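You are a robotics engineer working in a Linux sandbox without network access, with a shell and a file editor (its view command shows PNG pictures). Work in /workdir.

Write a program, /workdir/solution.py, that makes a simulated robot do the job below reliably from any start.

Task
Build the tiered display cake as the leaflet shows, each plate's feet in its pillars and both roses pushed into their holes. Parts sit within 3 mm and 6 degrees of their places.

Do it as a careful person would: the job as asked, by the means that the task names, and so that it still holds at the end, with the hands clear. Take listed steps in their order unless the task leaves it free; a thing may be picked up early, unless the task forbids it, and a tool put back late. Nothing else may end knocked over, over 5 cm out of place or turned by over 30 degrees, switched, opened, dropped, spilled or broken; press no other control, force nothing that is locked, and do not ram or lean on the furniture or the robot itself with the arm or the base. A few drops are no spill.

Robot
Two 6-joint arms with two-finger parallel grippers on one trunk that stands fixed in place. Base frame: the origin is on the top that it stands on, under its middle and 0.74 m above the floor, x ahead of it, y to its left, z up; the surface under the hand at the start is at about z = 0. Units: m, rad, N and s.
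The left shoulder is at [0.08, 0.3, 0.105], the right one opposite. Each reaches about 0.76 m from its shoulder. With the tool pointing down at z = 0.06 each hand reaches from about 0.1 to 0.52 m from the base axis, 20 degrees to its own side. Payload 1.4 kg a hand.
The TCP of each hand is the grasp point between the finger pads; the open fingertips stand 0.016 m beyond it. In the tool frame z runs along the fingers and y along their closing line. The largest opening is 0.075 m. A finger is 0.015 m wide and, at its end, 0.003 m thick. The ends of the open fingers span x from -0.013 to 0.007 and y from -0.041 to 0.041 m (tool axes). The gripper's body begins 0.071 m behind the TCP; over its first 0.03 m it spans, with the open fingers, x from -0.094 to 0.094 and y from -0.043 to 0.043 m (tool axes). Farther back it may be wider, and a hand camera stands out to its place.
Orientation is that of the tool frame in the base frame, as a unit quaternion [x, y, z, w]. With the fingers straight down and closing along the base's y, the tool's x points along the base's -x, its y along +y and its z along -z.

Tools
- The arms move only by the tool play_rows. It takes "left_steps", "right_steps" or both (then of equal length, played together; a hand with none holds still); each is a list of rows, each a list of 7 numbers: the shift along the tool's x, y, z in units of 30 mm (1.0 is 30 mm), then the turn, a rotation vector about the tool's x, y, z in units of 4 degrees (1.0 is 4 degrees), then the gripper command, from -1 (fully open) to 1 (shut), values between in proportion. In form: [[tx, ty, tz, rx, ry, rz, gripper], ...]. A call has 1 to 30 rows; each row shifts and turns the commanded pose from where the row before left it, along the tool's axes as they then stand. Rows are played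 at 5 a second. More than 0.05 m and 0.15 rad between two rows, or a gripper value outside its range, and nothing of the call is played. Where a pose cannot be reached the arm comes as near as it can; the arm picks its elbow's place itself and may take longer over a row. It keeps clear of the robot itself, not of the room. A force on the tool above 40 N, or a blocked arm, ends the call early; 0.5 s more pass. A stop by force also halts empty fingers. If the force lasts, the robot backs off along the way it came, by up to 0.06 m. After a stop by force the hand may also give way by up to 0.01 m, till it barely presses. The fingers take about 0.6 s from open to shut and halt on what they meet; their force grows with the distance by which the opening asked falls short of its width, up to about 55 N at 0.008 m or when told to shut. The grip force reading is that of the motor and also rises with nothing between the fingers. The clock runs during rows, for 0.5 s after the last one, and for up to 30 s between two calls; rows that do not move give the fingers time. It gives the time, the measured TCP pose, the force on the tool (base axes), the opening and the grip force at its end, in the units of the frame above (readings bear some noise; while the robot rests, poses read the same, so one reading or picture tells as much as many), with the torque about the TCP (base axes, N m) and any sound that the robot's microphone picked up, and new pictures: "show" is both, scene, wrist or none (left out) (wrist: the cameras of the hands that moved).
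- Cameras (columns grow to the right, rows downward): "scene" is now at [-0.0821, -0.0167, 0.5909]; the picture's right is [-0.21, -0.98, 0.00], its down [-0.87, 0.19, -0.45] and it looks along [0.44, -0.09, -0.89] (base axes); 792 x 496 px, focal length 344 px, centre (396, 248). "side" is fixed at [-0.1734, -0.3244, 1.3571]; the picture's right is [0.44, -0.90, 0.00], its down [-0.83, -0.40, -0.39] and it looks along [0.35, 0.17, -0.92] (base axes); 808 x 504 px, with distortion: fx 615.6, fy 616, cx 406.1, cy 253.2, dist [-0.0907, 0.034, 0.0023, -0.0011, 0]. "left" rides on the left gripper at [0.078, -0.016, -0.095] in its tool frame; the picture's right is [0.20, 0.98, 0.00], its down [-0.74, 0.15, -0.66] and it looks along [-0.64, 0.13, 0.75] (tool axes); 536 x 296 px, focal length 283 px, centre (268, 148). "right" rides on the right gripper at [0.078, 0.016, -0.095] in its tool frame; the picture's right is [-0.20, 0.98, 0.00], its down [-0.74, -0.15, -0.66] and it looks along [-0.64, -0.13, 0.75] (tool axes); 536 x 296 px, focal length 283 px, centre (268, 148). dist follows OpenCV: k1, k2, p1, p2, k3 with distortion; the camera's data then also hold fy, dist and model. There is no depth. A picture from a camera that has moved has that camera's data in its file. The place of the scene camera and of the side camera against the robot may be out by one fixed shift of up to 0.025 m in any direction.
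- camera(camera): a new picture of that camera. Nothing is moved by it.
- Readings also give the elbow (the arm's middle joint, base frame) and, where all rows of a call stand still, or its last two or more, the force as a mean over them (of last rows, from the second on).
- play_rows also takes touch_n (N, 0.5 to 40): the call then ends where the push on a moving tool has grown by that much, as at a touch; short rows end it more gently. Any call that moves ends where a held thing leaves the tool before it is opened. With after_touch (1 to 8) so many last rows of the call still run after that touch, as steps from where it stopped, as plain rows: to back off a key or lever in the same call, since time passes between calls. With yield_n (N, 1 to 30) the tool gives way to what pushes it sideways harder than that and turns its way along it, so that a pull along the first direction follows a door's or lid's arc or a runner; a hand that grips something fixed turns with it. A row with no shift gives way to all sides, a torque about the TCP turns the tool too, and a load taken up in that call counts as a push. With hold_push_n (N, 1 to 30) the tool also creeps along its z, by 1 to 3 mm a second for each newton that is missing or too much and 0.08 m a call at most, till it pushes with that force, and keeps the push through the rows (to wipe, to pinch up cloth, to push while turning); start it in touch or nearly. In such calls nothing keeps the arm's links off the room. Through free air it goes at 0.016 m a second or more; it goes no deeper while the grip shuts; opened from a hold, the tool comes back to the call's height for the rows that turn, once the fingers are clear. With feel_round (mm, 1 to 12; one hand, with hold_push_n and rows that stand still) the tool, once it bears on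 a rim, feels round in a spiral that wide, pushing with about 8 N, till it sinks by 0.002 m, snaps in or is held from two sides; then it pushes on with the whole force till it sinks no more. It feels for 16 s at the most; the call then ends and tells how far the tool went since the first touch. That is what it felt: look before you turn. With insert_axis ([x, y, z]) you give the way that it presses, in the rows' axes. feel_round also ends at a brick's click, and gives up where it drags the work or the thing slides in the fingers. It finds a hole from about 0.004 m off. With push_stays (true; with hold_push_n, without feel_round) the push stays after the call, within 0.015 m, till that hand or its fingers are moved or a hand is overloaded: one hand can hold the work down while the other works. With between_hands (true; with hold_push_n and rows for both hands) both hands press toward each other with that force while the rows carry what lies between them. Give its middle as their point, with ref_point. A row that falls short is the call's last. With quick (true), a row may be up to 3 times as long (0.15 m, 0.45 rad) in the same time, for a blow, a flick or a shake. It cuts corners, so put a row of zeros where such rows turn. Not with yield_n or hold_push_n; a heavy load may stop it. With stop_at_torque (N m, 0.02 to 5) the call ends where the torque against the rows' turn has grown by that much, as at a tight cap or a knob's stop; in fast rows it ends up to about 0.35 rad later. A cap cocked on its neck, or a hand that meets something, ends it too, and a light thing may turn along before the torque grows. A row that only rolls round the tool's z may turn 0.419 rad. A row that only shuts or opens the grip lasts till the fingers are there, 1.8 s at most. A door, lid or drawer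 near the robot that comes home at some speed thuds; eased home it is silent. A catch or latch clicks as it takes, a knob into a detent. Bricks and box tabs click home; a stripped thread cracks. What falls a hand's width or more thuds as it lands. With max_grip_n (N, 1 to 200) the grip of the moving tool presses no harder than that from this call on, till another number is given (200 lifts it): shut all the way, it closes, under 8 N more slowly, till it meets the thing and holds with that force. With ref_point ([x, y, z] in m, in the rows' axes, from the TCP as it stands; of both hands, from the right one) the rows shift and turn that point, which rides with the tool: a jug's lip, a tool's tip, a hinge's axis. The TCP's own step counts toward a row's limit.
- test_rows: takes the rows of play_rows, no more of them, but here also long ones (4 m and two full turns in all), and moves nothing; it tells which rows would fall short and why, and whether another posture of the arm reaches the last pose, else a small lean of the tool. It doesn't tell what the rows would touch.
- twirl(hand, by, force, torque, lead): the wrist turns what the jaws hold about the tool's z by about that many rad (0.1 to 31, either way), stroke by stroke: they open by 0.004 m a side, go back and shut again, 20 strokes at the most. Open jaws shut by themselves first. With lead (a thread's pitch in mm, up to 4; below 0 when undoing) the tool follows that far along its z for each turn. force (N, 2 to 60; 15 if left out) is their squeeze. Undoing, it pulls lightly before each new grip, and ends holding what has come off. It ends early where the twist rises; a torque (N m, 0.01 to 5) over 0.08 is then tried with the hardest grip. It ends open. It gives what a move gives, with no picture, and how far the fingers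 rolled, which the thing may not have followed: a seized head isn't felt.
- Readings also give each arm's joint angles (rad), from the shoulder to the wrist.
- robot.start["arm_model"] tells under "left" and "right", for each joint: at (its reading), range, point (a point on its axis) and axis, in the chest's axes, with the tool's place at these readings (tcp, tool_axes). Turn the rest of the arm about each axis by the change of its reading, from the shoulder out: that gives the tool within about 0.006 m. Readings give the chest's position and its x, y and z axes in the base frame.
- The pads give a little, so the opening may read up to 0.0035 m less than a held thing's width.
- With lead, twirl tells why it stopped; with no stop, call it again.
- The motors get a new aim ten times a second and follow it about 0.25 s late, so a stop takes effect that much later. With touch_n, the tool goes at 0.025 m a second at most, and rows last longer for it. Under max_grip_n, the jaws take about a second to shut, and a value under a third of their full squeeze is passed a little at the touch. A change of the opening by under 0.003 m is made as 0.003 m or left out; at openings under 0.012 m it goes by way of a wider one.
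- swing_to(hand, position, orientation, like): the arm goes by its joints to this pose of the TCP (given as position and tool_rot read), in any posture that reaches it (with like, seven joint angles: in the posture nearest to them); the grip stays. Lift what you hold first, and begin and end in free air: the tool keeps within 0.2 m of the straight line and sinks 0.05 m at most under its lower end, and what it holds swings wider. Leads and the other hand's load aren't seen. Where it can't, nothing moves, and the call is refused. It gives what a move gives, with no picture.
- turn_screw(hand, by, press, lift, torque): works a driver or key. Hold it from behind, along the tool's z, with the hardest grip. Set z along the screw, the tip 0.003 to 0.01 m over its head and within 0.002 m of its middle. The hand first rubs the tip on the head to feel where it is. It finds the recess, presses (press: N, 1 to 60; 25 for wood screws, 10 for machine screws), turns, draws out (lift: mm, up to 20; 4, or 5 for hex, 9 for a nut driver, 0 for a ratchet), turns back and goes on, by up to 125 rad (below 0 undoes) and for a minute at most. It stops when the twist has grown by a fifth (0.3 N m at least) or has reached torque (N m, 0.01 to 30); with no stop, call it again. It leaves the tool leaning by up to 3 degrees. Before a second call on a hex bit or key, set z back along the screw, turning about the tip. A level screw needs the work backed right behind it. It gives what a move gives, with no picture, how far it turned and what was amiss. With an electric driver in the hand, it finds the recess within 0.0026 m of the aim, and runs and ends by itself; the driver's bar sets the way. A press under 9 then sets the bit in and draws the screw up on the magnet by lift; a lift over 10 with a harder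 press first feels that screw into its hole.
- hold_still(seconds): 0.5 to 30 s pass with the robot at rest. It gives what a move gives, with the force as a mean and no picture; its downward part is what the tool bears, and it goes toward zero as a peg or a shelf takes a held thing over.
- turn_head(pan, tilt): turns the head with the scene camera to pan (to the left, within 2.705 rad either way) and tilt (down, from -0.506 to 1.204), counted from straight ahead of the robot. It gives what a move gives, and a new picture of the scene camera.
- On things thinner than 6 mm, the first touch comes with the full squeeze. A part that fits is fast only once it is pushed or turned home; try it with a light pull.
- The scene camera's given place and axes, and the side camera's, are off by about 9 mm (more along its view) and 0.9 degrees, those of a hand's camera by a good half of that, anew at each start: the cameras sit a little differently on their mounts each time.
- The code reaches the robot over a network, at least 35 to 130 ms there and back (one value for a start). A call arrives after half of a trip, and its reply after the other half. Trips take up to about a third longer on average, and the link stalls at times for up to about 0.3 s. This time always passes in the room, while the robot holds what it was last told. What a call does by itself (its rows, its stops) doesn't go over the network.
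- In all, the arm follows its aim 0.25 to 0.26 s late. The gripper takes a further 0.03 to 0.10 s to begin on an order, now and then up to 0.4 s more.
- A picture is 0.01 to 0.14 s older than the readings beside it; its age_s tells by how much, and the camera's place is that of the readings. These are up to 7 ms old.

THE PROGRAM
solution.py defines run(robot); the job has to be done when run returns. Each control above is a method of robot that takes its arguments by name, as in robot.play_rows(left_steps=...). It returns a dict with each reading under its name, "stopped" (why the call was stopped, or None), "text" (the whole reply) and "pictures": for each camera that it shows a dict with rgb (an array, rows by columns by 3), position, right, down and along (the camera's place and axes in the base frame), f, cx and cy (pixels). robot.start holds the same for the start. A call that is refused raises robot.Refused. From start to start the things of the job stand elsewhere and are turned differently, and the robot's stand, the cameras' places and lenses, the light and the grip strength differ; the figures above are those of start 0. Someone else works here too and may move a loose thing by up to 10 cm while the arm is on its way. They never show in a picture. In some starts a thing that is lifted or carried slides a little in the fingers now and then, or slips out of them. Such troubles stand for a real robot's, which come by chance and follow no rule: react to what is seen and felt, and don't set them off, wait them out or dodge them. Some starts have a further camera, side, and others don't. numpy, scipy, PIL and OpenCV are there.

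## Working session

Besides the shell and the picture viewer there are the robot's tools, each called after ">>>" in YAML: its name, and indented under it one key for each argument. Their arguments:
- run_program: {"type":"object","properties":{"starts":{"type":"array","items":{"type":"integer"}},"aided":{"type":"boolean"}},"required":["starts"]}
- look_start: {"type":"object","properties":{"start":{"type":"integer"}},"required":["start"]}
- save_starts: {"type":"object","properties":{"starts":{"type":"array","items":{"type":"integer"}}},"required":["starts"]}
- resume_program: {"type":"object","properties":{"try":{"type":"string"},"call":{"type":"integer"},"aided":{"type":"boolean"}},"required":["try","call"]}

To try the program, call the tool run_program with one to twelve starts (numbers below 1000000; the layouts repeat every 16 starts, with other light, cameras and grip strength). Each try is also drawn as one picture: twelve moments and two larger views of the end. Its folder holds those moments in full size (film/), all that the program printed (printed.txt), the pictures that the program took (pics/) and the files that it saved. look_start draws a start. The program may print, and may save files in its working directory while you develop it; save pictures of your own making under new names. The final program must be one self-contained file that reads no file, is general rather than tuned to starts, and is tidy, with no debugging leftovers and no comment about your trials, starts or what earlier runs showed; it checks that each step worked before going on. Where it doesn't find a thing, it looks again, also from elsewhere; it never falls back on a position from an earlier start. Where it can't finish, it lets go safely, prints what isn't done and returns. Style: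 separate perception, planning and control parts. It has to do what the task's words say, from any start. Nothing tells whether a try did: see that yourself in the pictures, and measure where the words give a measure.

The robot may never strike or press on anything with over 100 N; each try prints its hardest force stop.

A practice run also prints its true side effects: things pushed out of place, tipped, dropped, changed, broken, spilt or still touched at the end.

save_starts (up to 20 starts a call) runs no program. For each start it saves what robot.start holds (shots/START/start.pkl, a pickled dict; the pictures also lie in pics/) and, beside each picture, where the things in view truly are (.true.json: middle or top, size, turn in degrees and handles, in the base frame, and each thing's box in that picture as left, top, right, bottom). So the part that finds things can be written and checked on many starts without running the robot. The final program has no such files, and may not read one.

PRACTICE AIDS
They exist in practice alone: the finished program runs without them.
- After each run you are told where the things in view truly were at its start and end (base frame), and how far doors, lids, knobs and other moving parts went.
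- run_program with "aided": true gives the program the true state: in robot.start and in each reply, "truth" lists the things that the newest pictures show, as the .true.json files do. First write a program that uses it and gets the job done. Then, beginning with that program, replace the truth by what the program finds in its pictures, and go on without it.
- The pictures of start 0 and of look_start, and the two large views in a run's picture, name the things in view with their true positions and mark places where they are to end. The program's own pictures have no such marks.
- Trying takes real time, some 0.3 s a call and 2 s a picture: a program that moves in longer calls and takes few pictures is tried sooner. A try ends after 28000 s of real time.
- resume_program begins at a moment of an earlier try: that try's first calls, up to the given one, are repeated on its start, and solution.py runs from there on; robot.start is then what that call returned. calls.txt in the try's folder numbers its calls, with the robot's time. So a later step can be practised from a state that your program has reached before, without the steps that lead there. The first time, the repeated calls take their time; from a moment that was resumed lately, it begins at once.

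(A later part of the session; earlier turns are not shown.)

```bash
cd /workdir && cat src/h_control.py
```

```text
# ======================================================================================
# Control
# ======================================================================================

class Setback(Exception):
    """A step did not go as planned; the job looks again and tries anew."""


class Blocked(Setback):
    """An arm could not get to where it was sent, but touched nothing."""


class Arm:
    """Moves one arm through rows, and corrects the lag of its soft joints by the readings."""

    FRICTION = DEG * np.array([0.2, 0.45, 0.35, 0.4, 0.5, 0.4])
    USUAL_LEAD = DEG * np.array([0, -0.3, -0.4, -0.3, 0, 0])
    WAIST_PLAY = np.array([0.002, 0, 0, 0, 0, 0])

    def __init__(self, rig, hand):
        self.rig, self.hand, self.model = rig, hand, ArmModel(hand)
        self.first_picture = rig.robot.start["pictures"][hand]
        self.model.mount = inverse(self.read_pose) @ picture_frame(self.first_picture)
        self.command = self.last_pose = self.read_pose
        self.heading, self.lag, self.lead = np.zeros((3, 6))
        self.opening = self.width
        self.load, self.weight, self.way_out = None, 0.0, None

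    def read(self, name):
        return np.array(self.rig.reading[f"{self.hand}_{name}"])

    @property
    def read_pose(self):
        return pose(Rotation.from_quat(self.read("tool_rot")).as_matrix(), self.read("position"))

    def follow(self):
        """Takes in a new reading. No weight loads the waist, so it trails its motor by the gears' play."""
        before, now = self.model.motors(np.array([self.last_pose, self.read_pose]))
        self.lag, self.last_pose = np.clip(self.lag + before - now, -self.WAIST_PLAY, self.WAIST_PLAY), self.read_pose

    @property
    def q(self):
        return self.model.true_joints(self.model.motors(self.read_pose) + self.lag)

    @property
    def aim(self):
        return self.model.motors(self.command) + self.model.offsets

    @property
    def tool(self):
        return self.model.tool(self.q)

    @property
    def width(self):
        return float(self.read("width"))

    @property
    def held(self):
        return self.load.moved(self.tool)

    @property
    def holds(self):
        return bool(self.load) and self.width > (1.5 if self.load.shape in STANDS else 4) * MM

    def anchor(self):
        """Makes the robot's commanded pose and this arm's idea of it one and the same."""
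        note("anchoring", self.hand, np.degrees(self.aim - self.aim_for(self.q)).round(1), self.weight)  #D
        self.weight *= self.holds
        self.command = self.model.as_read(self.aim_for(self.q))
        with suppress(self.rig.robot.Refused):
            self.rig.take(self.rig.robot.swing_to(
                hand=self.hand, position=self.command[:3, 3].tolist(), like=self.read("joint angles").tolist(),
                orientation=Rotation.from_matrix(self.command[:3, :3]).as_quat().tolist()))

    def play(self, corners, pace=0.01, rest=0, **options):
        """Goes through the joint corners at up to pace metres a row, and then rests for some rows."""
        aims = [self.aim]
        for corner in corners:
            steps = gap(*(self.model.tool(np.linspace(aims[-1], corner, 21))[part] for part in (np.s_[:-1], np.s_[1:])))
            length = 20 * max(norm(steps[:, :3]).max(), norm(steps[:, 3:]).max() / 4)
            change = corner - aims[-1]
            self.heading = np.where(np.abs(change) > 1e-4, np.sign(change), self.heading)
            aims += list(np.linspace(aims[-1], corner, 2 + int(length / pace))[1:])
        aims += [aims[-1]] * rest
        tools = self.model.as_read(np.array(aims))
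        steps = gap(np.eye(4), inverse(tools[:-1]) @ tools[1:]) / np.repeat([0.03, 4 * DEG], 3)
        rows = np.c_[steps, np.full(len(steps), np.clip(1 - 2 * self.opening / WIDEST, -1, 1))].round(9)
        for first in range(0, len(rows), 30):
            self.rig.take(self.rig.robot.play_rows(**{f"{self.hand}_steps": rows[first:first + 30].tolist()}, **options))
            stopped = self.rig.reading["stopped"]
            if stopped or "out of reach" in self.rig.reading["text"]:
                self.anchor()
                self.model.shunned.append(self.q)
                raise (Setback if stopped else Blocked)(f"the {self.hand} arm's move ended early: {stopped or 'out of reach'}")
        self.command = tools[-1]

    def aim_for(self, q, force=0.0):
        """The command that holds the arm in a posture while its load bears down on something with a force."""
        if not self.load:
            return q + self.lead
        point = apply(self.model.tool(q), self.load.centre[None])[..., 0, :]
        return q + self.lead + yielding(self.model, q, point, (self.weight - force) * UP)

    def learn_lead(self):
        """Notes how far the command is ahead of the arm, which must be at rest in free air, and how much of that is the load's doing."""
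        if self.weight:
            sag = (self.aim_for(self.q) - self.aim_for(self.q, 1.0)) / self.FRICTION
            unusual = (self.lead + self.aim - self.aim_for(self.q) - self.USUAL_LEAD) / self.FRICTION
            self.weight = float(np.clip(self.weight + sag @ unusual / (sag @ sag + 3), 0.3, 6))
        self.lead = np.clip(self.lead + self.aim - self.aim_for(self.q), -5 * self.FRICTION, 5 * self.FRICTION)

    def travel(self, space, goal, pace=0.03):
        corners = space.route(self.q, goal) or space.route(self.q, goal, margin=0.008)
        if not corners:
            raise Blocked(f"the {self.hand} arm has no clear way")
        eased, self.lead, self.way_out = [], self.USUAL_LEAD, None
        for start, end in zip([self.q] + corners, corners):
            share = min(0.2, 0.03 / max(np.abs(end - start).max(), 1e-6))
            eased += [start + k * (end - start) for k in (share, 0.5, 1 - 2 * share, 1 - 0.5 * share, 1)]
        self.play(self.aim_for(np.array(eased)), pace, rest=1)
        if (np.abs(self.aim - self.aim_for(self.q)) > 3.5 * self.FRICTION).any():
            self.anchor()
        self.learn_lead()

    def glide(self, goal, pace=0.008):
        """Moves the tool along a straight line. Friction changes sides in the joints that turn back."""
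        start = self.tool
        way = gap(start, goal)
        count = 1 + int(max(norm(way[:3]), norm(way[3:]) / 4) / pace)
        q = self.model.solve(np.array([nudge(start, way * n / count) for n in range(1, count + 1)]))
        if not (self.model.slack(q) > -0.02).all():
            self.model.shunned.append(self.q)
            raise Blocked(f"a straight move of the {self.hand} arm leaves its reach")
        turning_back = np.clip((self.q - q) * self.heading, 0, self.FRICTION)
        self.play(self.aim_for(q) - self.heading * turning_back, 1.5 * pace, rest=1)

    def settle(self, goal, tolerance=0.5 * MM, point=np.zeros(3)):
        """Corrects the command until the tool, and above all a point on it, rests at the goal."""
        q = self.model.solve(goal)
        for gain in (1.0, 0.9, 0.7, 0.6, 0.5, 0.5):
            miss = gap(self.tool @ shift(point), goal @ shift(point))
            settled = max(norm(miss[:3] / tolerance), norm(miss[3:] / tolerance) / 20) < 1
            if settled or norm(miss[:3]) > 0.025 or not np.isfinite(q).all():
                break
            change = np.where(np.abs(q - self.q) > 0.03 * DEG, q - self.q, 0)
            self.play([self.aim + gain * (change - self.heading * self.FRICTION * (change * self.heading < 0))], rest=1)
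        self.learn_lead()

    def reach(self, goal, pace=0.008, **settling):
        self.glide(goal, pace)
        self.settle(goal, **settling)

    def withdraw(self):
        """Goes back along the straight line by which the hand went in among things."""
        if self.way_out is not None:
            self.glide(self.way_out, 0.006)
        self.way_out = None

    def press(self, goal, force):
        """Pushes the load straight down with a force, on the upright line through the goal."""
        q = self.model.solve(shift(UP * (self.tool[2, 3] - goal[2, 3] - 1 * MM)) @ goal)
        self.play([self.aim_for(q if np.isfinite(q).all() else self.q, force)], rest=2)

    def bear(self, weight):
        """Takes the load's weight over, or hands it back, without moving."""
        self.weight = weight
        self.play([self.aim_for(self.q)], rest=1)

    def open(self, width=WIDEST):
        self.opening, self.load, self.weight = width, None, 0.0
        if abs(self.width - width) > 2 * MM:
            self.play([], rest=2, max_grip_n=200)

    def grip(self, force):
        self.opening = 0.0
        self.play([], rest=4, max_grip_n=force)


def picture_frame(picture):
    axes = np.c_[picture["right"], picture["down"], picture["along"]]
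    return pose(Rotation.from_matrix(axes).as_matrix(), picture["position"])


class Rig:
    """The robot: its two arms and its cameras."""

    def __init__(self, robot):
        self.robot, self.reading = robot, robot.start
        self.left, self.right = self.arms = [Arm(self, hand) for hand in HANDS]
        self.balances = {name: View(robot.start["pictures"][name], None, None).table_balance()
                         for name in HANDS + ("scene",)}

    def take(self, reading):
        self.reading = reading
        for arm in self.arms:
            arm.follow()

    def arm(self, hand):
        return self.arms[HANDS.index(hand)]

    def other(self, arm):
        return self.right if arm is self.left else self.left

    def turn_head(self, aside):
        pan, tilt = self.robot.start["head pan, tilt"]
        self.robot.turn_head(pan=pan + aside, tilt=tilt)

    def look(self, arm=None):
        """A new view from an arm's camera, or from the head's."""
        name = arm.hand if arm else "scene"
        picture = self.robot.camera(camera=name)["pictures"][name]
        frame = arm.tool @ arm.model.mount if arm else picture_frame(picture)
        return View(picture, frame, Bulk([(a.model, a.q, a.width) for a in self.arms]), self.balances[name])
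```

```bash
cd /workdir && cat src/i_scene.py; cat dev/stack.py; cat dev/l.sh dev/s.sh; cat dev/build.py
```

```text
# ======================================================================================
# The job
# ======================================================================================

class Bench:
    """Keeps track of what is where, by taking the cameras to where they see it."""

    SCAN = np.c_[tuple(grid([0.42, 0.17], [0.42, 0.2, -0.02, -0.24, -0.46], [0.0]))]

    def __init__(self, rig):
        self.rig = rig
        self.calibration = Calibration([arm.model for arm in rig.arms], [arm.read_pose for arm in rig.arms])
        self.tiers, self.furniture = {}, {}
        self.loose, self.seated = [], []
        self.floor, self.head = 0.135, None
        self.unrest, self.random = 0, np.random.default_rng(0)

    @property
    def fixtures(self):
        return list(self.tiers.values()) + list(self.furniture.values()) + self.seated

    @property
    def things(self):
        return self.fixtures + self.loose

    def besides(self, *ignored):
        return [thing for thing in self.things if thing not in ignored]

    def forget(self, part):
        self.loose = [other for other in self.loose if other is not part]
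        self.tiers.pop(part.shape, None)

    def remember(self, part, instead_of=None):
        self.forget(instead_of or part)
        if part.shape in TIER_NAMES:
            self.tiers[part.shape] = part
        else:
            self.loose.append(part)
        return part

    def build_in(self, part):
        if part.shape not in TIER_NAMES:
            self.forget(part)
            self.seated.append(part)

    # ---- Getting about ----

    def space(self, arm):
        other = self.rig.other(arm)
        return Space(arm.model, self.things, bulk_of(other.model, other.q, other.width, other.load), arm.width, arm.load, self.floor)

    def go(self, arm, q):
        """Takes an arm to a posture. The other arm makes way if it has to and can."""
        other, pace = self.rig.other(arm), 0.012 if arm.weight else 0.03
        if other.load or not self.space(arm).crowded(q):
            with suppress(Blocked):
                return arm.travel(self.space(arm), q, pace)
        try:
            self.park(arm if other.load else other)
            return arm.travel(self.space(arm), q, pace)
        except Blocked:
            arm.model.shunned.append(q)
            raise

    def park(self, arm):
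        if effort(arm.q, parked(arm.model)) > 0.05:
            arm.travel(self.space(arm), parked(arm.model))

    def look(self, arm=None):
        return self.rig.look(arm) if arm else self.rig.look().placed(self.head)

    def lookouts(self, arm, target, ranges, elevations, sights, dislike, others):
        """Postures from which an arm's camera sees a target, each with its cost and the share of sights hidden."""
        other = self.rig.other(arm)
        beside = other.model, other.q if other.load else parked(other.model), other.width
        space = Space(arm.model, self.things, bulk_of(*beside, other.load, (0, 0.035) if other.load else (0,)), floor=self.floor)
        postures, cameras = viewpoints(space, target, ranges, elevations, asides=(-22, 0, 22))
        outward = cameras[:, :3, 3] - target
        cost = (0.3 * effort(postures, arm.q) + 4 * norm(outward) + dislike(unit(outward)) + 0.3 * stretch(arm.model, postures)
                + 8 * (1 + (unit(outward) * cameras[:, :3, 2]).sum(1)) + self.unrest * unit(outward) @ unit(self.random.normal(size=3)))
        for n in np.argsort(cost)[:150]:
            bodies = Bulk([(arm.model, postures[n], WIDEST), beside])
            hidden = 1 - View(arm.first_picture, cameras[n], bodies).shows(sights, others).mean()
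            if hidden < 0.7:
                yield cost[n] + 4 * hidden, arm, postures[n]
            if not hidden:
                break

    def watch(self, target, ranges, elevations, sights=None, dislike=lambda outward: 0, ignored=()):
        """Takes a picture of a target with an empty hand, from the handiest place that has a clear sight of it."""
        sights, arms = target[None] if sights is None else sights, [arm for arm in self.rig.arms if not arm.load]
        for places in ((ranges, elevations), ((0.2, 0.26, 0.33, 0.4), (8, 20, 35, 50, 65))):
            choices = [choice for arm in arms for choice in self.lookouts(arm, target, *places, sights, dislike, self.besides(*ignored))]
            if choices:
                _, arm, q = min(choices, key=lambda choice: choice[0])
                self.go(arm, q)
                arm.open()
                return self.look(arm)
        raise Blocked("no camera can get a sight of the place")

    def look_down(self, spot, ranges, ignored=None):
        return self.watch(spot, ranges, (45, 58, 70), dislike=lambda outward: -4 * outward[:, 2], ignored=ignored or self.things)

    # ---- Getting to know the place ----

    def explore(self):
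        """Finds the large things and calibrates both arms by them; begins anew if that goes wrong."""
        for arm in self.rig.arms:
            arm.anchor()
        for self.unrest, pan in enumerate((0.0, 0.0, 0.5, -0.5)):
            self.calibration.reset()
            try:
                if self.unrest:
                    for arm in self.rig.arms:
                        self.park(arm)
                    self.rig.turn_head(pan)
                self.overview()
                self.calibration.mark(self.tiers[BOTTOM])
                self.park(self.rig.left)
                for arm in self.rig.arms:
                    self.park(self.rig.other(arm))
                    self.survey(arm, BOTTOM, 10, (0.2, 0.26, 0.32))
                self.find_tiers()
                note("calibrated", list(self.tiers.values()))  #D
                for arm in self.rig.arms:
                    self.park(arm)
                self.overview(self.tiers[BOTTOM])
                self.floor = 0.075
                return
            except Setback as setback:
                print(f"looking round: {setback}")
                note("SETBACK", setback)  #D
        raise Setback("the tiers could not be found")

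    def overview(self, cake=None):
        """Finds the bottom tier, the leaflet and the rack from the head, and the head's true pose by that tier."""
        view = self.rig.look()
        seen = find_fixture(BOTTOM, view, QUARTER, unsure=0.012)
        if not seen or seen.score < 0.5:
            raise Setback("the bottom tier is not in sight")
        cake = cake or self.remember(replace(seen, frame=levelled(seen.frame, 0.0)))
        view.frame = self.head = cake.frame @ inverse(nearest_turn(seen.frame, cake.frame)) @ view.frame
        for shape, yaws, lean in ((LEAFLET, range(-30, 31, 6), LEAFLET_LEAN), (RACK, range(-90, 90, 10), 0)):
            found = find_fixture(shape, view, np.array(yaws) * DEG, lean=lean, others=[cake])
            if found and found.score > 0.4:
                self.furniture[shape] = found
        if RACK in self.furniture:
            self.furniture[BRACKETS[RACK]] = Thing(BRACKETS[RACK], self.furniture[RACK].frame)
        note("overview", seen, [t for t in self.furniture.values() if t.score])  #D

    def survey(self, arm, shape, count, ranges):
        """Calibrates an arm by pictures of a tier from many sides."""
        calibration, views, misfits = self.calibration, [], []
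        postures, _ = viewpoints(self.space(arm), self.tiers[shape].at(UP * shape.top), ranges, (25, 40, 55, 70, 85), 0.04)
        for q in varied(postures[arm.model.slack(postures) > 0.15], count, arm.q):
            with suppress(Blocked):
                self.go(arm, q)
            views.append(self.look(arm))
            others = self.besides(self.tiers[shape])
            guess = slide(self.tiers[shape], views[-1], 0.06 if len(calibration.sightings[arm.model]) < 3 else 0.02, others)
            seen = fit(guess, views[-1:], near(guess.frame, 0.02, 0.06), others, (12, 8, 5, 3, 2))
            if seen.score > 0.55:
                calibration.add(arm.model, arm.read_pose, arm.lag, views[-1], seen)
                tips = find_fingertips(views, arm.model, arm.width) if len(views) > 4 else None
                if tips is not None:
                    calibration.tips[arm.model] = views[-1], arm.width, tips
                misfits.append(calibration.solve())
                self.tiers.update(calibration.marks)
            note("cal", arm.hand, guess.score, seen.score, misfits[-1:], view=views[-1], things=[seen])  #D
        if len(misfits) < count // 2 or misfits[-1] > 2.5:
            raise Setback(f"the {arm.hand} camera's pictures of the {TIER_NAMES[shape]} do not agree")

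    def find_tiers(self):
        """Looks for the two tiers on their stands: beside the bottom tier first, then all over the table."""
        self.tiers = {BOTTOM: self.tiers[BOTTOM]}
        self.furniture = {shape: thing for shape, thing in self.furniture.items() if shape in (RACK, LEAFLET)}
        for spot in [self.tiers[BOTTOM].centre + [0.06, -0.25, 0.03], *self.SCAN[::-1]]:
            missing = [shape for shape in STANDS if shape not in self.tiers]
            view = missing and self.look_down(spot, (0.3, 0.34))
            for shape in missing:
                tier = find_fixture(shape, view, QUARTER if shape is MIDDLE else [0.0], STAND_HEIGHT, others=self.fixtures)
                note("tier", tier, view=view, things=[tier])  #D
                if tier and tier.score > 0.5:
                    self.calibration.mark(self.remember(replace(tier, frame=levelled(tier.frame, STAND_HEIGHT))))
        if len(self.tiers) < 3:
            raise Setback("a tier is not in sight")
        for shape in STANDS:
            self.survey(self.rig.arms[int(self.tiers[shape].centre[1] < 0)], shape, 3, (0.19, 0.24))
        for shape in STANDS:
            self.furniture[STANDS[shape]] = Thing(STANDS[shape], self.tiers[shape].frame)
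            self.furniture[BRACKETS[shape]] = Thing(BRACKETS[shape], shift(self.tiers[shape].centre * [1, 1, 0]))

    # ---- Finding parts ----

    def take_stock(self, view, farthest, clues=CLUES):
        """Replaces what is known of the loose parts by what a view shows of them."""
        found = find_parts(view, self.fixtures, farthest, clues)
        note("stock", found, view=view, things=found, others=self.fixtures)  #D

        def outdated(part):
            in_sight = Outline(part, view, self.fixtures).share > 0.9 and norm(part.centre - view.eye) < farthest - 0.05
            return in_sight and (clues == CLUES_ON_CAKE[part.shape] or not self.on_a_tier(part)) or any(
                norm(part.centre - new.centre) < 0.02 and (new.shape is ROSE) == (part.shape is ROSE) for new in found)
        self.loose = [part for part in self.loose if not outdated(part)] + found
        return found

    def on_a_tier(self, part):
        return any(norm(tier.local(part.centre)[:2]) < tier.shape.radius + 0.01 for tier in self.tiers.values())

    def search(self, names, clues_on_cake=CLUES):
        """Looks over the table and the tiers, with the head and then with the hands, until these parts are known."""
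        def all_known():
            return not Counter(names) - Counter(part.name for part in self.loose)

        for arm in self.rig.arms:
            self.park(arm)
        self.take_stock(self.look(), 1.0)
        places = [(tier.at(UP * tier.shape.top), (0.22, 0.26), clues_on_cake) for tier in self.tiers.values()]
        for spot, ranges, clues in [(spot, (0.3, 0.34, 0.4), CLUES) for spot in self.SCAN] + places:
            if all_known():
                break
            with suppress(Blocked):
                self.take_stock(self.look_down(spot, ranges), 0.5, clues)

    def locate(self, name, passed_over=0):
        """A loose part of this name, freshly seen from above and from the side, and those views."""
        def room_round(part):
            return self.on_a_tier(part) + min(other.shape.distance(other.local(part.centre)) for other in self.besides(part))

        known = sorted((part for part in self.loose if part.name == name), key=room_round, reverse=True)
        if not known:
            raise Setback("it is nowhere in sight")
        part = known[passed_over % len(known)]
        for _ in range(3):
            above, spot = self.look_down(part.centre, (0.21, 0.25, 0.3), self.loose), part.centre
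            self.forget(part)
            found = self.take_stock(above, norm(above.eye - spot) + 0.13, CLUES_ON_CAKE[part.shape] if self.on_a_tier(part) else CLUES)
            part = min((part for part in found if part.name == name), key=lambda part: norm(part.centre - spot), default=None)
            if not part:
                raise Setback("it is not where it was")
            if norm(part.centre - spot) < 0.02:
                break
        aside = self.watch(part.centre, (0.16, 0.2, 0.25), (30, 42, 55), part.at(part.shape.spheres[0]),
                           lambda outward: outward @ (3 * unit(above.eye - part.centre) + [0.7, 0, 0]), [part])
        views, pixel = [above.doubted(), aside.doubted()], above.project(part.centre)
        seen = best([explain_patch(views, pixel, [part.shape], self.besides(part), levels_under(above, pixel, self.fixtures)),
                     fit(part, views, resting_belief(part), self.besides(part))])
        note("located", part, seen, true_near(seen.centre), view=views, things=[seen], others=self.besides(part))  #D
        if seen.score < 0.35 or (seen.scores < 0.22).any():
            raise Setback("two pictures of it do not agree")
        return self.remember(replace(seen, name=name), part), views

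    def locate_tier(self, rough):
        """A tier that is not yet built in, freshly seen, and the view of it."""
        view, others = self.look_down(rough.centre, (0.22, 0.26, 0.3)), self.besides(self.tiers.get(rough.shape))
        guess = slide(rough, view, 0.02, others)
        seen = fit(guess, [view], near(guess.frame, [0.01, 0.01, 0.3 * MM], [0.002, 0.002, 0.1]), others, (10, 6, 4, 2.5, 2))
        if seen.score < 0.5:
            found = [find_fixture(rough.shape, view, QUARTER, height, others=others, unsure=0.03) for height in np.arange(0.007, 0.22, 0.035)]
            seen = best([seen] + [tier for tier in found if tier])
        note("tier located", seen, true_near(seen.centre), view=view, things=[seen], others=others)  #D
        if seen.score < 0.5:
            raise Setback("it is not where it was")
        self.remember(seen)
        self.take_stock(view, 0.4)
        return seen, [view]

    def follow_cake(self):
        """Looks whether the bottom tier was shifted or turned, and if so moves all that is built on it along."""
        cake, rough = self.tiers[BOTTOM], find_fixture(BOTTOM, self.look(), [0.0])
        stack = [cake] + [thing for thing in self.besides(cake) if norm(cake.local(thing.centre)[:2]) < 0.09]
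        rough = rough if rough and rough.score > 0.45 else cake
        view = self.look_down(rough.at(UP * BOTTOM.top), (0.27, 0.31))
        seen = fit(slide(rough, view, 0.01), [view], near(rough.frame, [0.01, 0.01, 1 * MM], 0.3 * DEG))
        motion = stack_motion(stack, seen.centre, view)
        change = gap(cake.frame, motion @ cake.frame)
        note("follow", rough, seen, change * ([1e3] * 3 + [57.3] * 3), view=view, things=[t.moved(motion) for t in stack])  #D
        if seen.score > 0.4 and (norm(change[:3]) > 3 * MM or norm(change[3:]) > 2 * DEG):
            for thing in stack:
                thing.frame = motion @ thing.frame

    def anchored(self, view, tier):
        """The view with its camera's pose corrected by what it shows of a tier that is in place, or None."""
        others = self.besides(tier) + [arm.held for arm in self.rig.arms if arm.load]
        seen = fit(tier, [view], near(tier.frame, 1.5 * MM, 0.4 * DEG), others)
        note("anchor", seen.score, gap(tier.frame, seen.frame) * ([1e3] * 3 + [57.3] * 3))  #D
        return view.placed(tier.frame @ inverse(seen.frame) @ view.frame, 0.3 * MM) if seen.score > 0.4 else None
exec(open('/workdir/dev/lib.py').read())
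for r in sys.argv[1:]:
    R=records(r); last={}; print(r,end=': ')
    for x in R.values():
        T={t['name']:np.array(t['centre']) for t in x['truth'] or []}; last.update({k:v for k,v in T.items() if k=='bottom cake tier'})
        for k,z in (('middle cake tier',.135),('top cake tier',.22),('red sugar rose',.25)):
            if k in T and abs(T[k][2]-z)<.0015 and norm(T[k][:2]-last['bottom cake tier'][:2])<.01 and not np.array_equal(last.get(k),T[k]):
                last[k]=T[k]; print('c%d %s %s;'%(x['call'],k[:3],((T[k]-last['bottom cake tier'])[:2]*1e3).round().astype(int)),end=' ')
    print()
#!/bin/bash
# l.sh RUN [from] [to] [file]
d=$(ls -d /workdir/runs/*$1 | tail -1)
awk -v a=${2:-0} -v b=${3:-99999} '{ if (match($1,/^c[0-9]+$/)) n=substr($1,2)+0; if (n>=a && n<=b) print }' $d/${4:-log}.txt | sed -E 's/  +/ /g; s/\[ /[/g; s/ \]/]/g; s/(-?[0-9]+\.[0-9]{3})[0-9]+/\1/g; s/ (cake|sugar)//g; s/([ [-])0\./\1./g' | cut -c1-${W:-230}
#!/bin/bash
# s.sh RUN [lines before]: setbacks with context
W=${W:-175} /workdir/dev/l.sh $1 | grep -v -E " (cal|closing|gripped) " | grep -B${2:-3} -E "SETBACK|Traceback|Error"
import glob,sys,re
src=''.join(open(f).read() for f in sorted(glob.glob('/workdir/src/*.py')))
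if sys.argv[1:]==['final']:
    src=''.join(l for l in src.splitlines(True) if not l.rstrip().endswith('#D')).replace('\n         bench.','\n        bench.')
else:
    src+=open('/workdir/dev/dbg.py').read()+''.join(open(f).read() if f.endswith('.py') else '\nSTATE=%r\n'%__import__('base64').b64encode(open(f,'rb').read()) for f in sys.argv[1:])+'''
_run=run
def run(robot):
    t=time.process_time()
    try: _run(Counted(robot))
    except Exception: note(traceback.format_exc()); print(traceback.format_exc()[-600:])
    note('cpu',time.process_time()-t)
'''
compile(src,'solution.py','exec'); open('/workdir/solution.py','w').write(src); print(len(src.splitlines()),'lines')
```

```bash
cd /workdir && cat src/a_geometry.py src/b_shapes.py
```

```text
"""Builds the tiered display cake with a two-armed robot.

The file has five parts: geometry (the robot's and the parts' shapes), perception,
planning, control, and the job itself, which follows the leaflet's steps.
"""
from collections import Counter
from contextlib import suppress
from copy import copy
from dataclasses import dataclass, replace
from functools import cached_property

import cv2
import numpy as np
from scipy import ndimage
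from scipy.optimize import least_squares
from scipy.spatial.transform import Rotation

# ======================================================================================
# Geometry
# ======================================================================================

DEG = np.pi / 180
MM = 1e-3
UP = np.array([0.0, 0.0, 1.0])
HANDS = ("left", "right")


def norm(v):
    return np.linalg.norm(v, axis=-1)


def unit(v):
    v = np.asarray(v, float)
    return v / np.maximum(norm(v), 1e-12)[..., None]


def wrap(angle, period=2 * np.pi):
    return (angle + period / 2) % period - period / 2


def rot(vector):
    return cv2.Rodrigues(np.asarray(vector, float))[0]


def rotvec(matrix):
    return Rotation.from_matrix(matrix).as_rotvec()


def turn(axis, angle):
    """Rotation matrices about a coordinate axis (0, 1 or 2) for any array of angles."""
    angle = np.asarray(angle, float)
    i, j = (axis + 1) % 3, (axis + 2) % 3
    out = np.zeros(angle.shape + (3, 3))
    out[..., axis, axis] = 1
    out[..., i, i] = out[..., j, j] = np.cos(angle)
    out[..., j, i] = np.sin(angle)
    out[..., i, j] = -np.sin(angle)
    return out


def pose(rotation=np.eye(3), position=(0.0, 0.0, 0.0)):
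    rotation, position = np.asarray(rotation, float), np.asarray(position, float)
    out = np.zeros(np.broadcast_shapes(rotation.shape[:-2], position.shape[:-1]) + (4, 4))
    out[..., :3, :3], out[..., :3, 3], out[..., 3, 3] = rotation, position, 1
    return out


def shift(vector):
    return pose(position=vector)


def inverse(frame):
    back = np.swapaxes(frame[..., :3, :3], -1, -2)
    return pose(back, -(back @ frame[..., :3, 3:])[..., 0])


def apply(frame, points):
    return points @ np.swapaxes(frame[..., :3, :3], -1, -2) + frame[..., None, :3, 3]


def nudge(frame, step):
    """The frame shifted and turned about its own origin by a 6-vector in outer axes."""
    return pose(rot(step[3:6]) @ frame[:3, :3], frame[:3, 3] + step[:3])


def gap(start, goal):
    """The 6-vector that nudges one frame onto another."""
    turned = rotvec(goal[..., :3, :3] @ np.swapaxes(start[..., :3, :3], -1, -2))
    return np.concatenate([goal[..., :3, 3] - start[..., :3, 3], turned], -1)


def axis_frame(axis, origin):
    """A frame whose z is the axis and whose y is level."""
    axis = unit(axis)
    azimuth, tilt = np.arctan2(axis[..., 1], axis[..., 0]), np.arccos(np.clip(axis[..., 2], -1, 1))
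    return pose(turn(2, azimuth) @ turn(1, tilt), origin)


def levelled(frame, height):
    return pose(turn(2, np.arctan2(frame[1, 0], frame[0, 0])), [*frame[:2, 3], height])


def nearest_turn(frame, other):
    """Of a frame's four quarter turns about its z, the one that is most like another frame."""
    return min(frame @ pose(turn(2, np.arange(4) * np.pi / 2)), key=lambda turned: norm(gap(other, turned)[3:]))


def ring(radius, height, angles):
    return np.stack(np.broadcast_arrays(radius * np.cos(angles), radius * np.sin(angles), height), -1)


def grid(*axes):
    """Every combination of the given values, as one flat array for each axis."""
    return [a.ravel() for a in np.meshgrid(*axes, indexing="ij")]


class ArmModel:
    """Kinematics and bulk of one arm, with the corrections that calibration finds."""

    LOW = np.array([-2.58, -1.535, 0.035, -1.535, -1.535, -2.059])
    HIGH = np.array([2.58, 2.059, 3.054, 1.535, 1.535, 2.059])
    SHOULDER = np.array([0.02, 0.0, 0.0])
    UPPER = np.array([0.0, 0.0, 0.264])
    FORE = np.array([0.245, 0.0, 0.06])
    LINK = np.array([0.074, 0.0, 0.0])
    TOOL = pose([[0, 0, 1], [0, 1, 0], [-1, 0, 0]], [0.1663, 0.0, -0.044])
    # For each moving link: its centre of mass, its mass, and how many joints carry it.
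    MASSES = [((0, 0, 0.132), 1.4, 2), ((0.12, 0, 0.055), 1.0, 3), ((0.05, 0, 0.05), 0.45, 4), ((-0.04, 0, -0.125), 1.0, 6)]
    # Spheres (x, z, radius in mm) that fill one finger, in tool axes.
    FINGER = MM * np.array(
        [(-2, 14.5, 1.5), (3, 14.5, 1.5), (-7, 8, 1.7), (0, 9, 1.7), (6, 9, 1.7), (-14, 0, 2.5), (-5, 0, 2.5), (5, 0, 2.5)]
        + [(x, -12, 3) for x in (-24, -10, 4)] + [(x, -24, 4.5) for x in (-34, -22, -10, 3)]
        + [(x, -38, 7) for x in (-46, -30, -15, 0)] + [(x, -59, 11) for x in (-84, -64, -44, -23, -2)])

    def __init__(self, hand):
        self.side = 1 if hand == "left" else -1
        self.base = shift([0.06, 0.3 * self.side, 0.105])
        self.offsets, self.softness = np.zeros(6), np.ones(3)
        self.mount, self.skew = np.eye(4), np.eye(4)
        self.shunned = []
        lens_y = -17 * self.side
        body = [(x, y, -79, 13) for x in (-81, -56, -31, -6) for y in (-29, 0, 29)]
        body += [(-44, 0, z, 31) for z in (-115, -140, -165, -190)]
        body += [(x, lens_y * (x + 44) / 130, -122, 8) for x in (-5, 12, 29, 46, 63)]
        body += [(87, lens_y + y, -108, 18) for y in (-11, 11)]
        links = [[(0, 0, -70, 48), (10, 0, -10, 62)],
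                 [(0, 0, z, 42) for z in (55, 100, 145, 190)] + [(0, 0, 255, 54)],
                 [(25, 0, 45, 48)] + [(x, 0, 60, 35) for x in (80, 120, 160, 200)] + [(245, 0, 60, 42)],
                 [(35, 0, 15, 36), (74, 0, 66, 41)], body]
        self.links = [MM * np.array(spheres, float) for spheres in links]
        self.radii = np.concatenate([s[:, 3] for s in self.links] + [self.FINGER[:, 2]] * 2)
        self.group = np.repeat(np.arange(6), [len(s) for s in self.links] + [2 * len(self.FINGER)])
        self.round = (self.group < 5) & ~np.isclose(self.radii, 13 * MM)

    def frames(self, q):
        q = np.asarray(q)
        waist = self.base @ pose(turn(2, q[..., 0]))
        upper = waist @ pose(turn(1, q[..., 1]), self.SHOULDER)
        fore = upper @ pose(turn(1, q[..., 2] - np.pi / 2), self.UPPER)
        link = fore @ pose(turn(1, q[..., 3]), self.FORE)
        tool = link @ pose(turn(2, q[..., 4]) @ turn(0, q[..., 5]), self.LINK) @ self.TOOL
        return waist, upper, fore, link, tool

    def tool(self, q):
        return self.frames(q)[-1]

    def solve(self, tool):
        """Joint angles that put the tool at the given poses; NaN where out of reach."""
        wrist = inverse(self.base) @ tool @ inverse(self.TOOL)
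        x, y, z = np.moveaxis(wrist[..., :3, 3], -1, 0)
        waist = np.arctan2(y, x)
        rest = turn(2, -waist) @ wrist[..., :3, :3]
        yaw = np.arcsin(np.clip(rest[..., 1, 0], -1, 1))
        pitch = np.arctan2(-rest[..., 2, 0], rest[..., 0, 0])
        rest = turn(2, -yaw) @ turn(1, -pitch) @ rest
        roll = np.arctan2(rest[..., 2, 1], rest[..., 1, 1])
        out = np.hypot(x, y) - self.SHOULDER[0] - self.LINK[0] * np.cos(pitch)
        high = z + self.LINK[0] * np.sin(pitch)
        a, b = norm(self.UPPER), norm(self.FORE)
        cosine = (out ** 2 + high ** 2 - a * a - b * b) / (2 * a * b)
        bend = np.arccos(np.where(np.abs(cosine) < 1, cosine, np.nan))
        shoulder = np.arctan2(out, high) - np.arctan2(b * np.sin(bend), a + b * np.cos(bend))
        elbow = bend + np.arctan2(self.FORE[2], self.FORE[0])
        return np.stack([waist, shoulder, elbow, wrap(pitch - shoulder - elbow + np.pi / 2), yaw, roll], -1)

    def motors(self, read_pose):
        return self.solve(self.skew @ read_pose)

    def as_read(self, q):
        """The pose that the robot itself would give for a posture."""
        return inverse(self.skew) @ self.tool(q - self.offsets)

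    def slack(self, q):
        """How far (rad) a posture is from the joints' limits, from singular ones and from those that proved blocked."""
        read = self.as_read(q)
        versions = np.array([q, q - self.offsets, self.solve(read)])
        room = np.minimum(np.minimum(versions - self.LOW, self.HIGH - versions).min(-1), versions[..., 2] - 0.5).min(0)
        wrist = (inverse(self.base) @ read @ inverse(self.TOOL))[..., :2, 3]
        room = np.minimum(room, 3 * ((wrist * ring(1, 0, q[..., 0])[..., :2]).sum(-1) - 0.085))
        for posture in self.shunned:
            room = np.minimum(room, 0.045 + 0.5 * norm(q - posture) ** 2)
        return np.nan_to_num(room, nan=-1.0)

    def torques(self, q, point, force):
        """The joint torques with which the tool exerts a force at a point."""
        waist, upper, fore, link, tool = self.frames(q)
        wrist = tool @ inverse(self.TOOL)
        joints = zip((waist, upper, fore, link, link @ shift(self.LINK), wrist), (2, 1, 1, 1, 2, 0))
        return np.stack([(np.cross(point - frame[..., :3, 3], force) * frame[..., :3, axis]).sum(-1)
                         for frame, axis in joints], -1)

    def true_joints(self, motors):
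        """Where the links are, given the motors' angles: they sag, and rest on one side of the gears' play."""
        weight = sum(self.torques(motors, apply(frame, np.array([centre]))[..., 0, :], -9.8 * mass * UP) * (np.arange(6) < joints)
                     for frame, (centre, mass, joints) in zip(self.frames(motors)[1:], self.MASSES))
        sag = weight * np.repeat(self.softness[:2] * [0.0008, 0.004], 3)
        play = 0.0025 * self.softness[2] * np.tanh(weight / [1e3, 0.3, 0.3, 0.05, 0.05, 0.05])
        return motors + self.offsets + sag + play

    def fingertips(self, width):
        """The corners of the fingers that the hand's camera sees as their ends."""
        return np.array([(7.4 * MM, s * (width / 2 + 0.9 * MM) - 0.4 * MM * self.side, 11.3 * MM) for s in (1, -1)])

    def finger_centres(self, width):
        x, z, radius = self.FINGER.T
        return np.concatenate([np.c_[x, s * (width / 2 + radius), z] for s in (1, -1)])

    @staticmethod
    def hand_solids(width):
        """Both fingers and the gripper's body as planes (n, d), inside where n.p < d."""
        half = width / 2
        fingers = [[(0, -s, 0, -half - 0.0008), (1, 0, 0, 0.008), (0, 0, 1, 0.0155), (0, 0, -1, 0.07),
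                    (-1, 0, 0.9, 0.02), (0, s, 0.3, half + 0.008)] for s in (1, -1)]
        body = [(1, 0, 0, 0.012), (-1, 0, 0, 0.096), (0, 1, 0, 0.045), (0, -1, 0, 0.045),
                (0, 0, 1, -0.062), (0, 0, -1, 0.094)]
        return np.array(fingers + [body])

    def spheres(self, q, width):
        frames = self.frames(q)
        parts = [apply(frame, link[:, :3]) for frame, link in zip(frames, self.links)]
        return np.concatenate(parts + [apply(frames[-1], self.finger_centres(width))], -2)


# What a surface looks like. OPEN is whatever lies behind a thing, VAGUE has no one colour.
OPEN, WHITE, CREAM, GOLD, RIM, RIBBON, PETAL, LEAF, DARK, WOOD, MARBLE, SHADE, VAGUE = range(13)
PALE = [WHITE, CREAM, MARBLE]


class Shape:
    """What a rigid body offers: cast (rays), lines (candidate edges) and distance (to points)."""

    def edges(self, eye, spacing):
        """Points where the material changes as seen from the eye, the direction across
        each edge, and the materials before and beyond it."""
        points, tangents = self.lines(eye, spacing)
        across = unit(np.cross(points - eye, tangents))
        before, beyond = (self.cast(eye, unit(points + side * 6e-5 * across - eye))[1] for side in (-1, 1))
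        flip = before == OPEN
        across[flip], before[flip], beyond[flip] = -across[flip], beyond[flip], OPEN
        keep = (before != beyond) & (before != VAGUE) & (beyond != VAGUE)
        return points[keep], across[keep], before[keep], beyond[keep]


class Board(Shape):
    """A box that stands on its frame's origin; sizes in mm."""

    def __init__(self, size, material):
        self.half, self.material = MM * np.array(size) / 2, material
        self.middle, self.top, self.reach = UP * self.half, 2 * self.half[2], norm(self.half)

    def cast(self, eye, rays):
        near_side = (self.middle - np.sign(rays) * self.half - eye) / (rays + 1e-12)
        far_side = (self.middle + np.sign(rays) * self.half - eye) / (rays + 1e-12)
        hit = (near_side.max(1) < far_side.min(1)) & (near_side.max(1) > 0)
        return np.where(hit, near_side.max(1), np.inf), np.where(hit, self.material, OPEN)

    def lines(self, eye, spacing):
        points, tangents = [], []
        for axis, half in enumerate(self.half):
            steps = np.linspace(-1, 1, 2 + int(min(2 * half / spacing, 40)))[1:-1]
            points.append(np.roll(np.c_[tuple(grid(steps, [-1, 1], [-1, 1]))], axis, 1))
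            tangents.append(np.tile(np.eye(3)[axis], (len(points[-1]), 1)))
        return np.concatenate(points) * self.half + self.middle, np.concatenate(tangents)

    def distance(self, points):
        return box_distance(np.abs(points - self.middle) - self.half)


class Turned(Shape):
    """A solid of revolution, with holes let into its top and feet set under it.

    A profile lists (radius, height, material of the stretch up to here) in mm, from the
    bottom upward. Height 0 is the face that the part rests on once it is seated.
    """

    def __init__(self, profile, holes=(), feet=()):
        self.profile = MM * np.array(profile, float)[:, :2]
        self.radius, self.top = self.profile.max(0)
        self.material = profile[int(np.argmax(self.profile[:, 1]))][2]
        self.holes = np.array([(x * MM, y * MM, self.top) for x, y, _ in holes]).reshape(-1, 3)
        self.feet = np.array([(x * MM, y * MM, 0.0) for x, y in feet]).reshape(-1, 3)
        self.mouths = np.array([(bore + 1.5) * MM for _, _, bore in holes])
        turned = [(np.zeros(3), profile)]
        turned += [(at, [(bore + 1.5, 0, CREAM), (bore, -1.5, CREAM), (bore, -14, DARK), (0, -14, DARK)])
                   for at, (_, _, bore) in zip(self.holes, holes)]
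        turned += [(at, [(0, -7, DARK), (2.3, -7, DARK), (3.7, -4, DARK), (3.7, 0, DARK)]) for at in self.feet]
        cones = np.array([(*(at + UP * z0 * MM), r0 * MM, (r1 - r0) * MM, (z1 - z0 or 0.02) * MM, material, n)
                          for n, (at, points) in enumerate(turned)
                          for (r0, z0, _), (r1, z1, material) in zip(points, points[1:])])
        self.origins, (self.start, self.flare, self.rise) = cones[:, :3], cones[:, 3:6].T
        self.materials, self.pierced = cones[:, 6].astype(int), cones[:, 7] == 0
        self.bottom = self.origins[:, 2].min()
        self.middle = UP * (self.top + self.bottom) / 2
        self.reach = np.hypot(self.radius, (self.top - self.bottom) / 2)

    def cast(self, eye, rays):
        origin, slope = eye - self.origins, self.flare / self.rise
        radius = self.start + slope * origin[:, 2]
        climb = rays[:, 2:] * slope
        a = (rays[:, :2] ** 2).sum(1, keepdims=True) - climb ** 2
        b = rays[:, :2] @ origin[:, :2].T - radius * climb
        root = b * b - a * ((origin[:, :2] ** 2).sum(1) - radius ** 2)
        distance = (-b - np.sign(self.rise) * np.sqrt(np.abs(root))) / (a + 1e-30)
        share = (origin[:, 2] + distance * rays[:, 2:]) / self.rise
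        distance[(root < 0) | (share < -1e-3) | (share > 1 + 1e-3) | (distance < 0)] = np.inf
        if len(self.holes) and eye[2] > self.top:
            on_top = eye + rays * (self.top - eye[2]) / np.minimum(rays[:, 2:], -1e-9)
            through = (norm(on_top[:, None] - self.holes) < 0.997 * self.mouths).any(1)
            distance[np.ix_(through, self.pierced)] = np.inf
        nearest = distance.min(1)
        return nearest, np.where(np.isfinite(nearest), self.materials[distance.argmin(1)], OPEN)

    def lines(self, eye, spacing):
        counts = np.where(self.start > 0, np.clip(2 * np.pi * self.start / spacing, 10, 110), 0).astype(int)
        cone = np.repeat(np.arange(len(counts)), counts)
        angle = 2 * np.pi * (np.arange(len(cone)) + 0.3) / counts[cone]
        points = [self.origins[cone] + ring(self.start[cone], 0, angle)]
        tangents = [ring(1, 0, angle + np.pi / 2)]
        origin = eye - self.origins
        cosine = (self.start + self.flare / self.rise * origin[:, 2]) / (norm(origin[:, :2]) + 1e-9)
        counts = np.where(np.abs(cosine) < 1, np.hypot(self.flare, self.rise) / spacing + 0.6, 0).astype(int)
        cone = np.repeat(np.arange(len(counts)), counts)
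        share = (np.arange(len(cone)) % counts[cone] + 0.5) / counts[cone]
        for side in (1, -1):
            angle = np.arctan2(origin[cone, 1], origin[cone, 0]) + side * np.arccos(cosine[cone])
            along = ring(self.flare[cone], self.rise[cone], angle)
            points.append(self.origins[cone] + ring(self.start[cone], 0, angle) + share[:, None] * along)
            tangents.append(along)
        return np.concatenate(points), np.concatenate(tangents)

    def distance(self, points):
        walls = self.rise > 1.2 * MM
        offset, half = points[..., None, :] - self.origins[walls], self.rise[walls] / 2
        radius = (self.start + self.flare / 2 + np.abs(self.flare) / 4)[walls]
        beyond = np.stack([norm(offset[..., :2]) - radius, np.abs(offset[..., 2] - half) - half], -1)
        return box_distance(beyond).min(-1)

    @cached_property
    def spheres(self):
        """Centres and radii of spheres that stand for the part while it is carried."""
        if self.radius < 0.03:
            heights = np.linspace(self.bottom + 2 * MM, self.top - 0.6 * self.radius, 8)
            centres = heights[:, None] * UP
            return centres, np.minimum(self.radius, 0.55 * (heights - self.bottom))
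        angles, cake = np.arange(0, 360, 12) * DEG, self.profile[-2, 0] + 3 * MM
        layers = [(ring(self.radius - 2 * MM, 2 * MM, angles), 2.5 * MM), (self.feet - 3 * MM * UP, 4 * MM),
                  (ring(cake - 15 * MM, self.top - 16 * MM, angles[::3]), 19 * MM)]
        return np.concatenate([c for c, _ in layers]), np.concatenate([np.full(len(c), r) for c, r in layers])


def box_distance(beyond):
    return norm(np.maximum(beyond, 0)) + np.minimum(beyond.max(-1), 0)


def square(half):
    return [(half, half), (-half, half), (-half, -half), (half, -half)]


def drum(radius, bottom, top):
    return Turned([(0, bottom, VAGUE), (radius, bottom, VAGUE), (radius, top, VAGUE), (0, top, VAGUE)])


def pillar_shape(collar, shaft, peg, height):
    return Turned([(0, -13, WHITE), (peg - 1.5, -13, WHITE), (peg, -9, WHITE), (peg, 0, WHITE), (collar, 0, WHITE),
                   (collar, 3, WHITE), (shaft, 6, WHITE), (shaft, height - 10, WHITE), (collar, height - 10, WHITE),
                   (collar, height - 7.5, WHITE), (collar, height - 4.5, GOLD), (collar, height, WHITE),
                   (5.5, height, WHITE), (4, height - 2.5, WHITE), (4, height - 11, DARK), (0, height - 11, DARK)])


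def tier_shape(plate, thick, cake, ribbon, height, holes, feet=()):
    face, edge = (GOLD, RIM) if feet else (MARBLE, MARBLE)
    return Turned([(0, 0, SHADE), (plate, 0, SHADE), (plate, thick, edge), (cake + 2.5, thick, face),
                   (cake + 2.5, thick + 3, VAGUE), (cake, thick + 5, VAGUE), (cake, ribbon, RIBBON),
                   (cake, height - 3, CREAM), (cake - 1, height - 1, CREAM), (cake - 3, height, CREAM),
                   (0, height, CREAM)], holes, feet)


TALL = pillar_shape(11, 8, 4, 50)
SHORT = pillar_shape(9, 6.8, 3.7, 40)
ROSE = Turned([(0, -13, WHITE), (1.4, -13, WHITE), (2.8, -9, WHITE), (2.8, 0, WHITE), (10, 0, LEAF), (12, 3, LEAF),
               (13.2, 3, PETAL), (15.2, 8, PETAL), (16.5, 17, PETAL), (12, 21.5, PETAL), (4, 24.5, PETAL), (0, 24.5, PETAL)])
BOTTOM = tier_shape(115, 10, 95, 27, 64, [(x, y, 4.7) for x, y in square(36.8)] + [(0, 0, 3.2)])
MIDDLE = tier_shape(78, 4, 61.9, 19.7, 48, [(x, y, 3.8) for x, y in square(21.9)], square(36.8))
TOP = tier_shape(55, 4, 39, 19.7, 42, [(0, 0, 3.3)], square(21.9))
TIER_NAMES = {BOTTOM: "bottom tier", MIDDLE: "middle tier", TOP: "top tier"}
STAND_HEIGHT = 42 * MM
STANDS = {MIDDLE: drum(57, -42, -7), TOP: drum(38, -42, -7)}
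WEIGHTS = {MIDDLE: 2.8, TOP: 1.2}
RACK = Board((106, 258, 20), WOOD)
BRACKETS = {MIDDLE: Board((22, 164, 7), VAGUE), TOP: Board((22, 124, 7), VAGUE), RACK: Board((154, 24, 7), VAGUE)}
# The heights of the faces on which a stray part may come to lie.
FACES = {RACK: [RACK.top], **{tier: [tier.profile[2, 1], tier.top] for tier in (BOTTOM, MIDDLE, TOP)}}
LEAFLET, LEAFLET_LEAN = Board((3, 420, 305), WHITE), 30 * DEG


@dataclass(eq=False)
class Thing:
    """A body where it was last seen, and how plainly the pictures showed it there."""
    shape: Shape
    frame: np.ndarray
    name: str = ""
    score: float = 0.0
    marks: tuple = ()    # for each view, how plainly it showed each edge point
    covariance: np.ndarray = None

    @property
    def support(self):
        """How much of the pictures this pose explains, beyond what chance would."""
        return sum((marks - 0.15).sum() for marks in self.marks)

    @property
    def scores(self):
        """The score in each view; NaN where little of the thing was in sight."""
        return np.array([marks.mean() if len(marks) > 20 else np.nan for marks in self.marks])

    @property
    def axis(self):
        return self.frame[:3, 2]

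    @property
    def centre(self):
        return self.at(self.shape.middle)

    def at(self, points):
        return points @ self.frame[:3, :3].T + self.frame[:3, 3]

    def local(self, points):
        return (points - self.frame[:3, 3]) @ self.frame[:3, :3]

    def moved(self, motion):
        return replace(self, frame=motion @ self.frame)

    def cast(self, eye, rays):
        return self.shape.cast(self.local(eye), rays @ self.frame[:3, :3])
```

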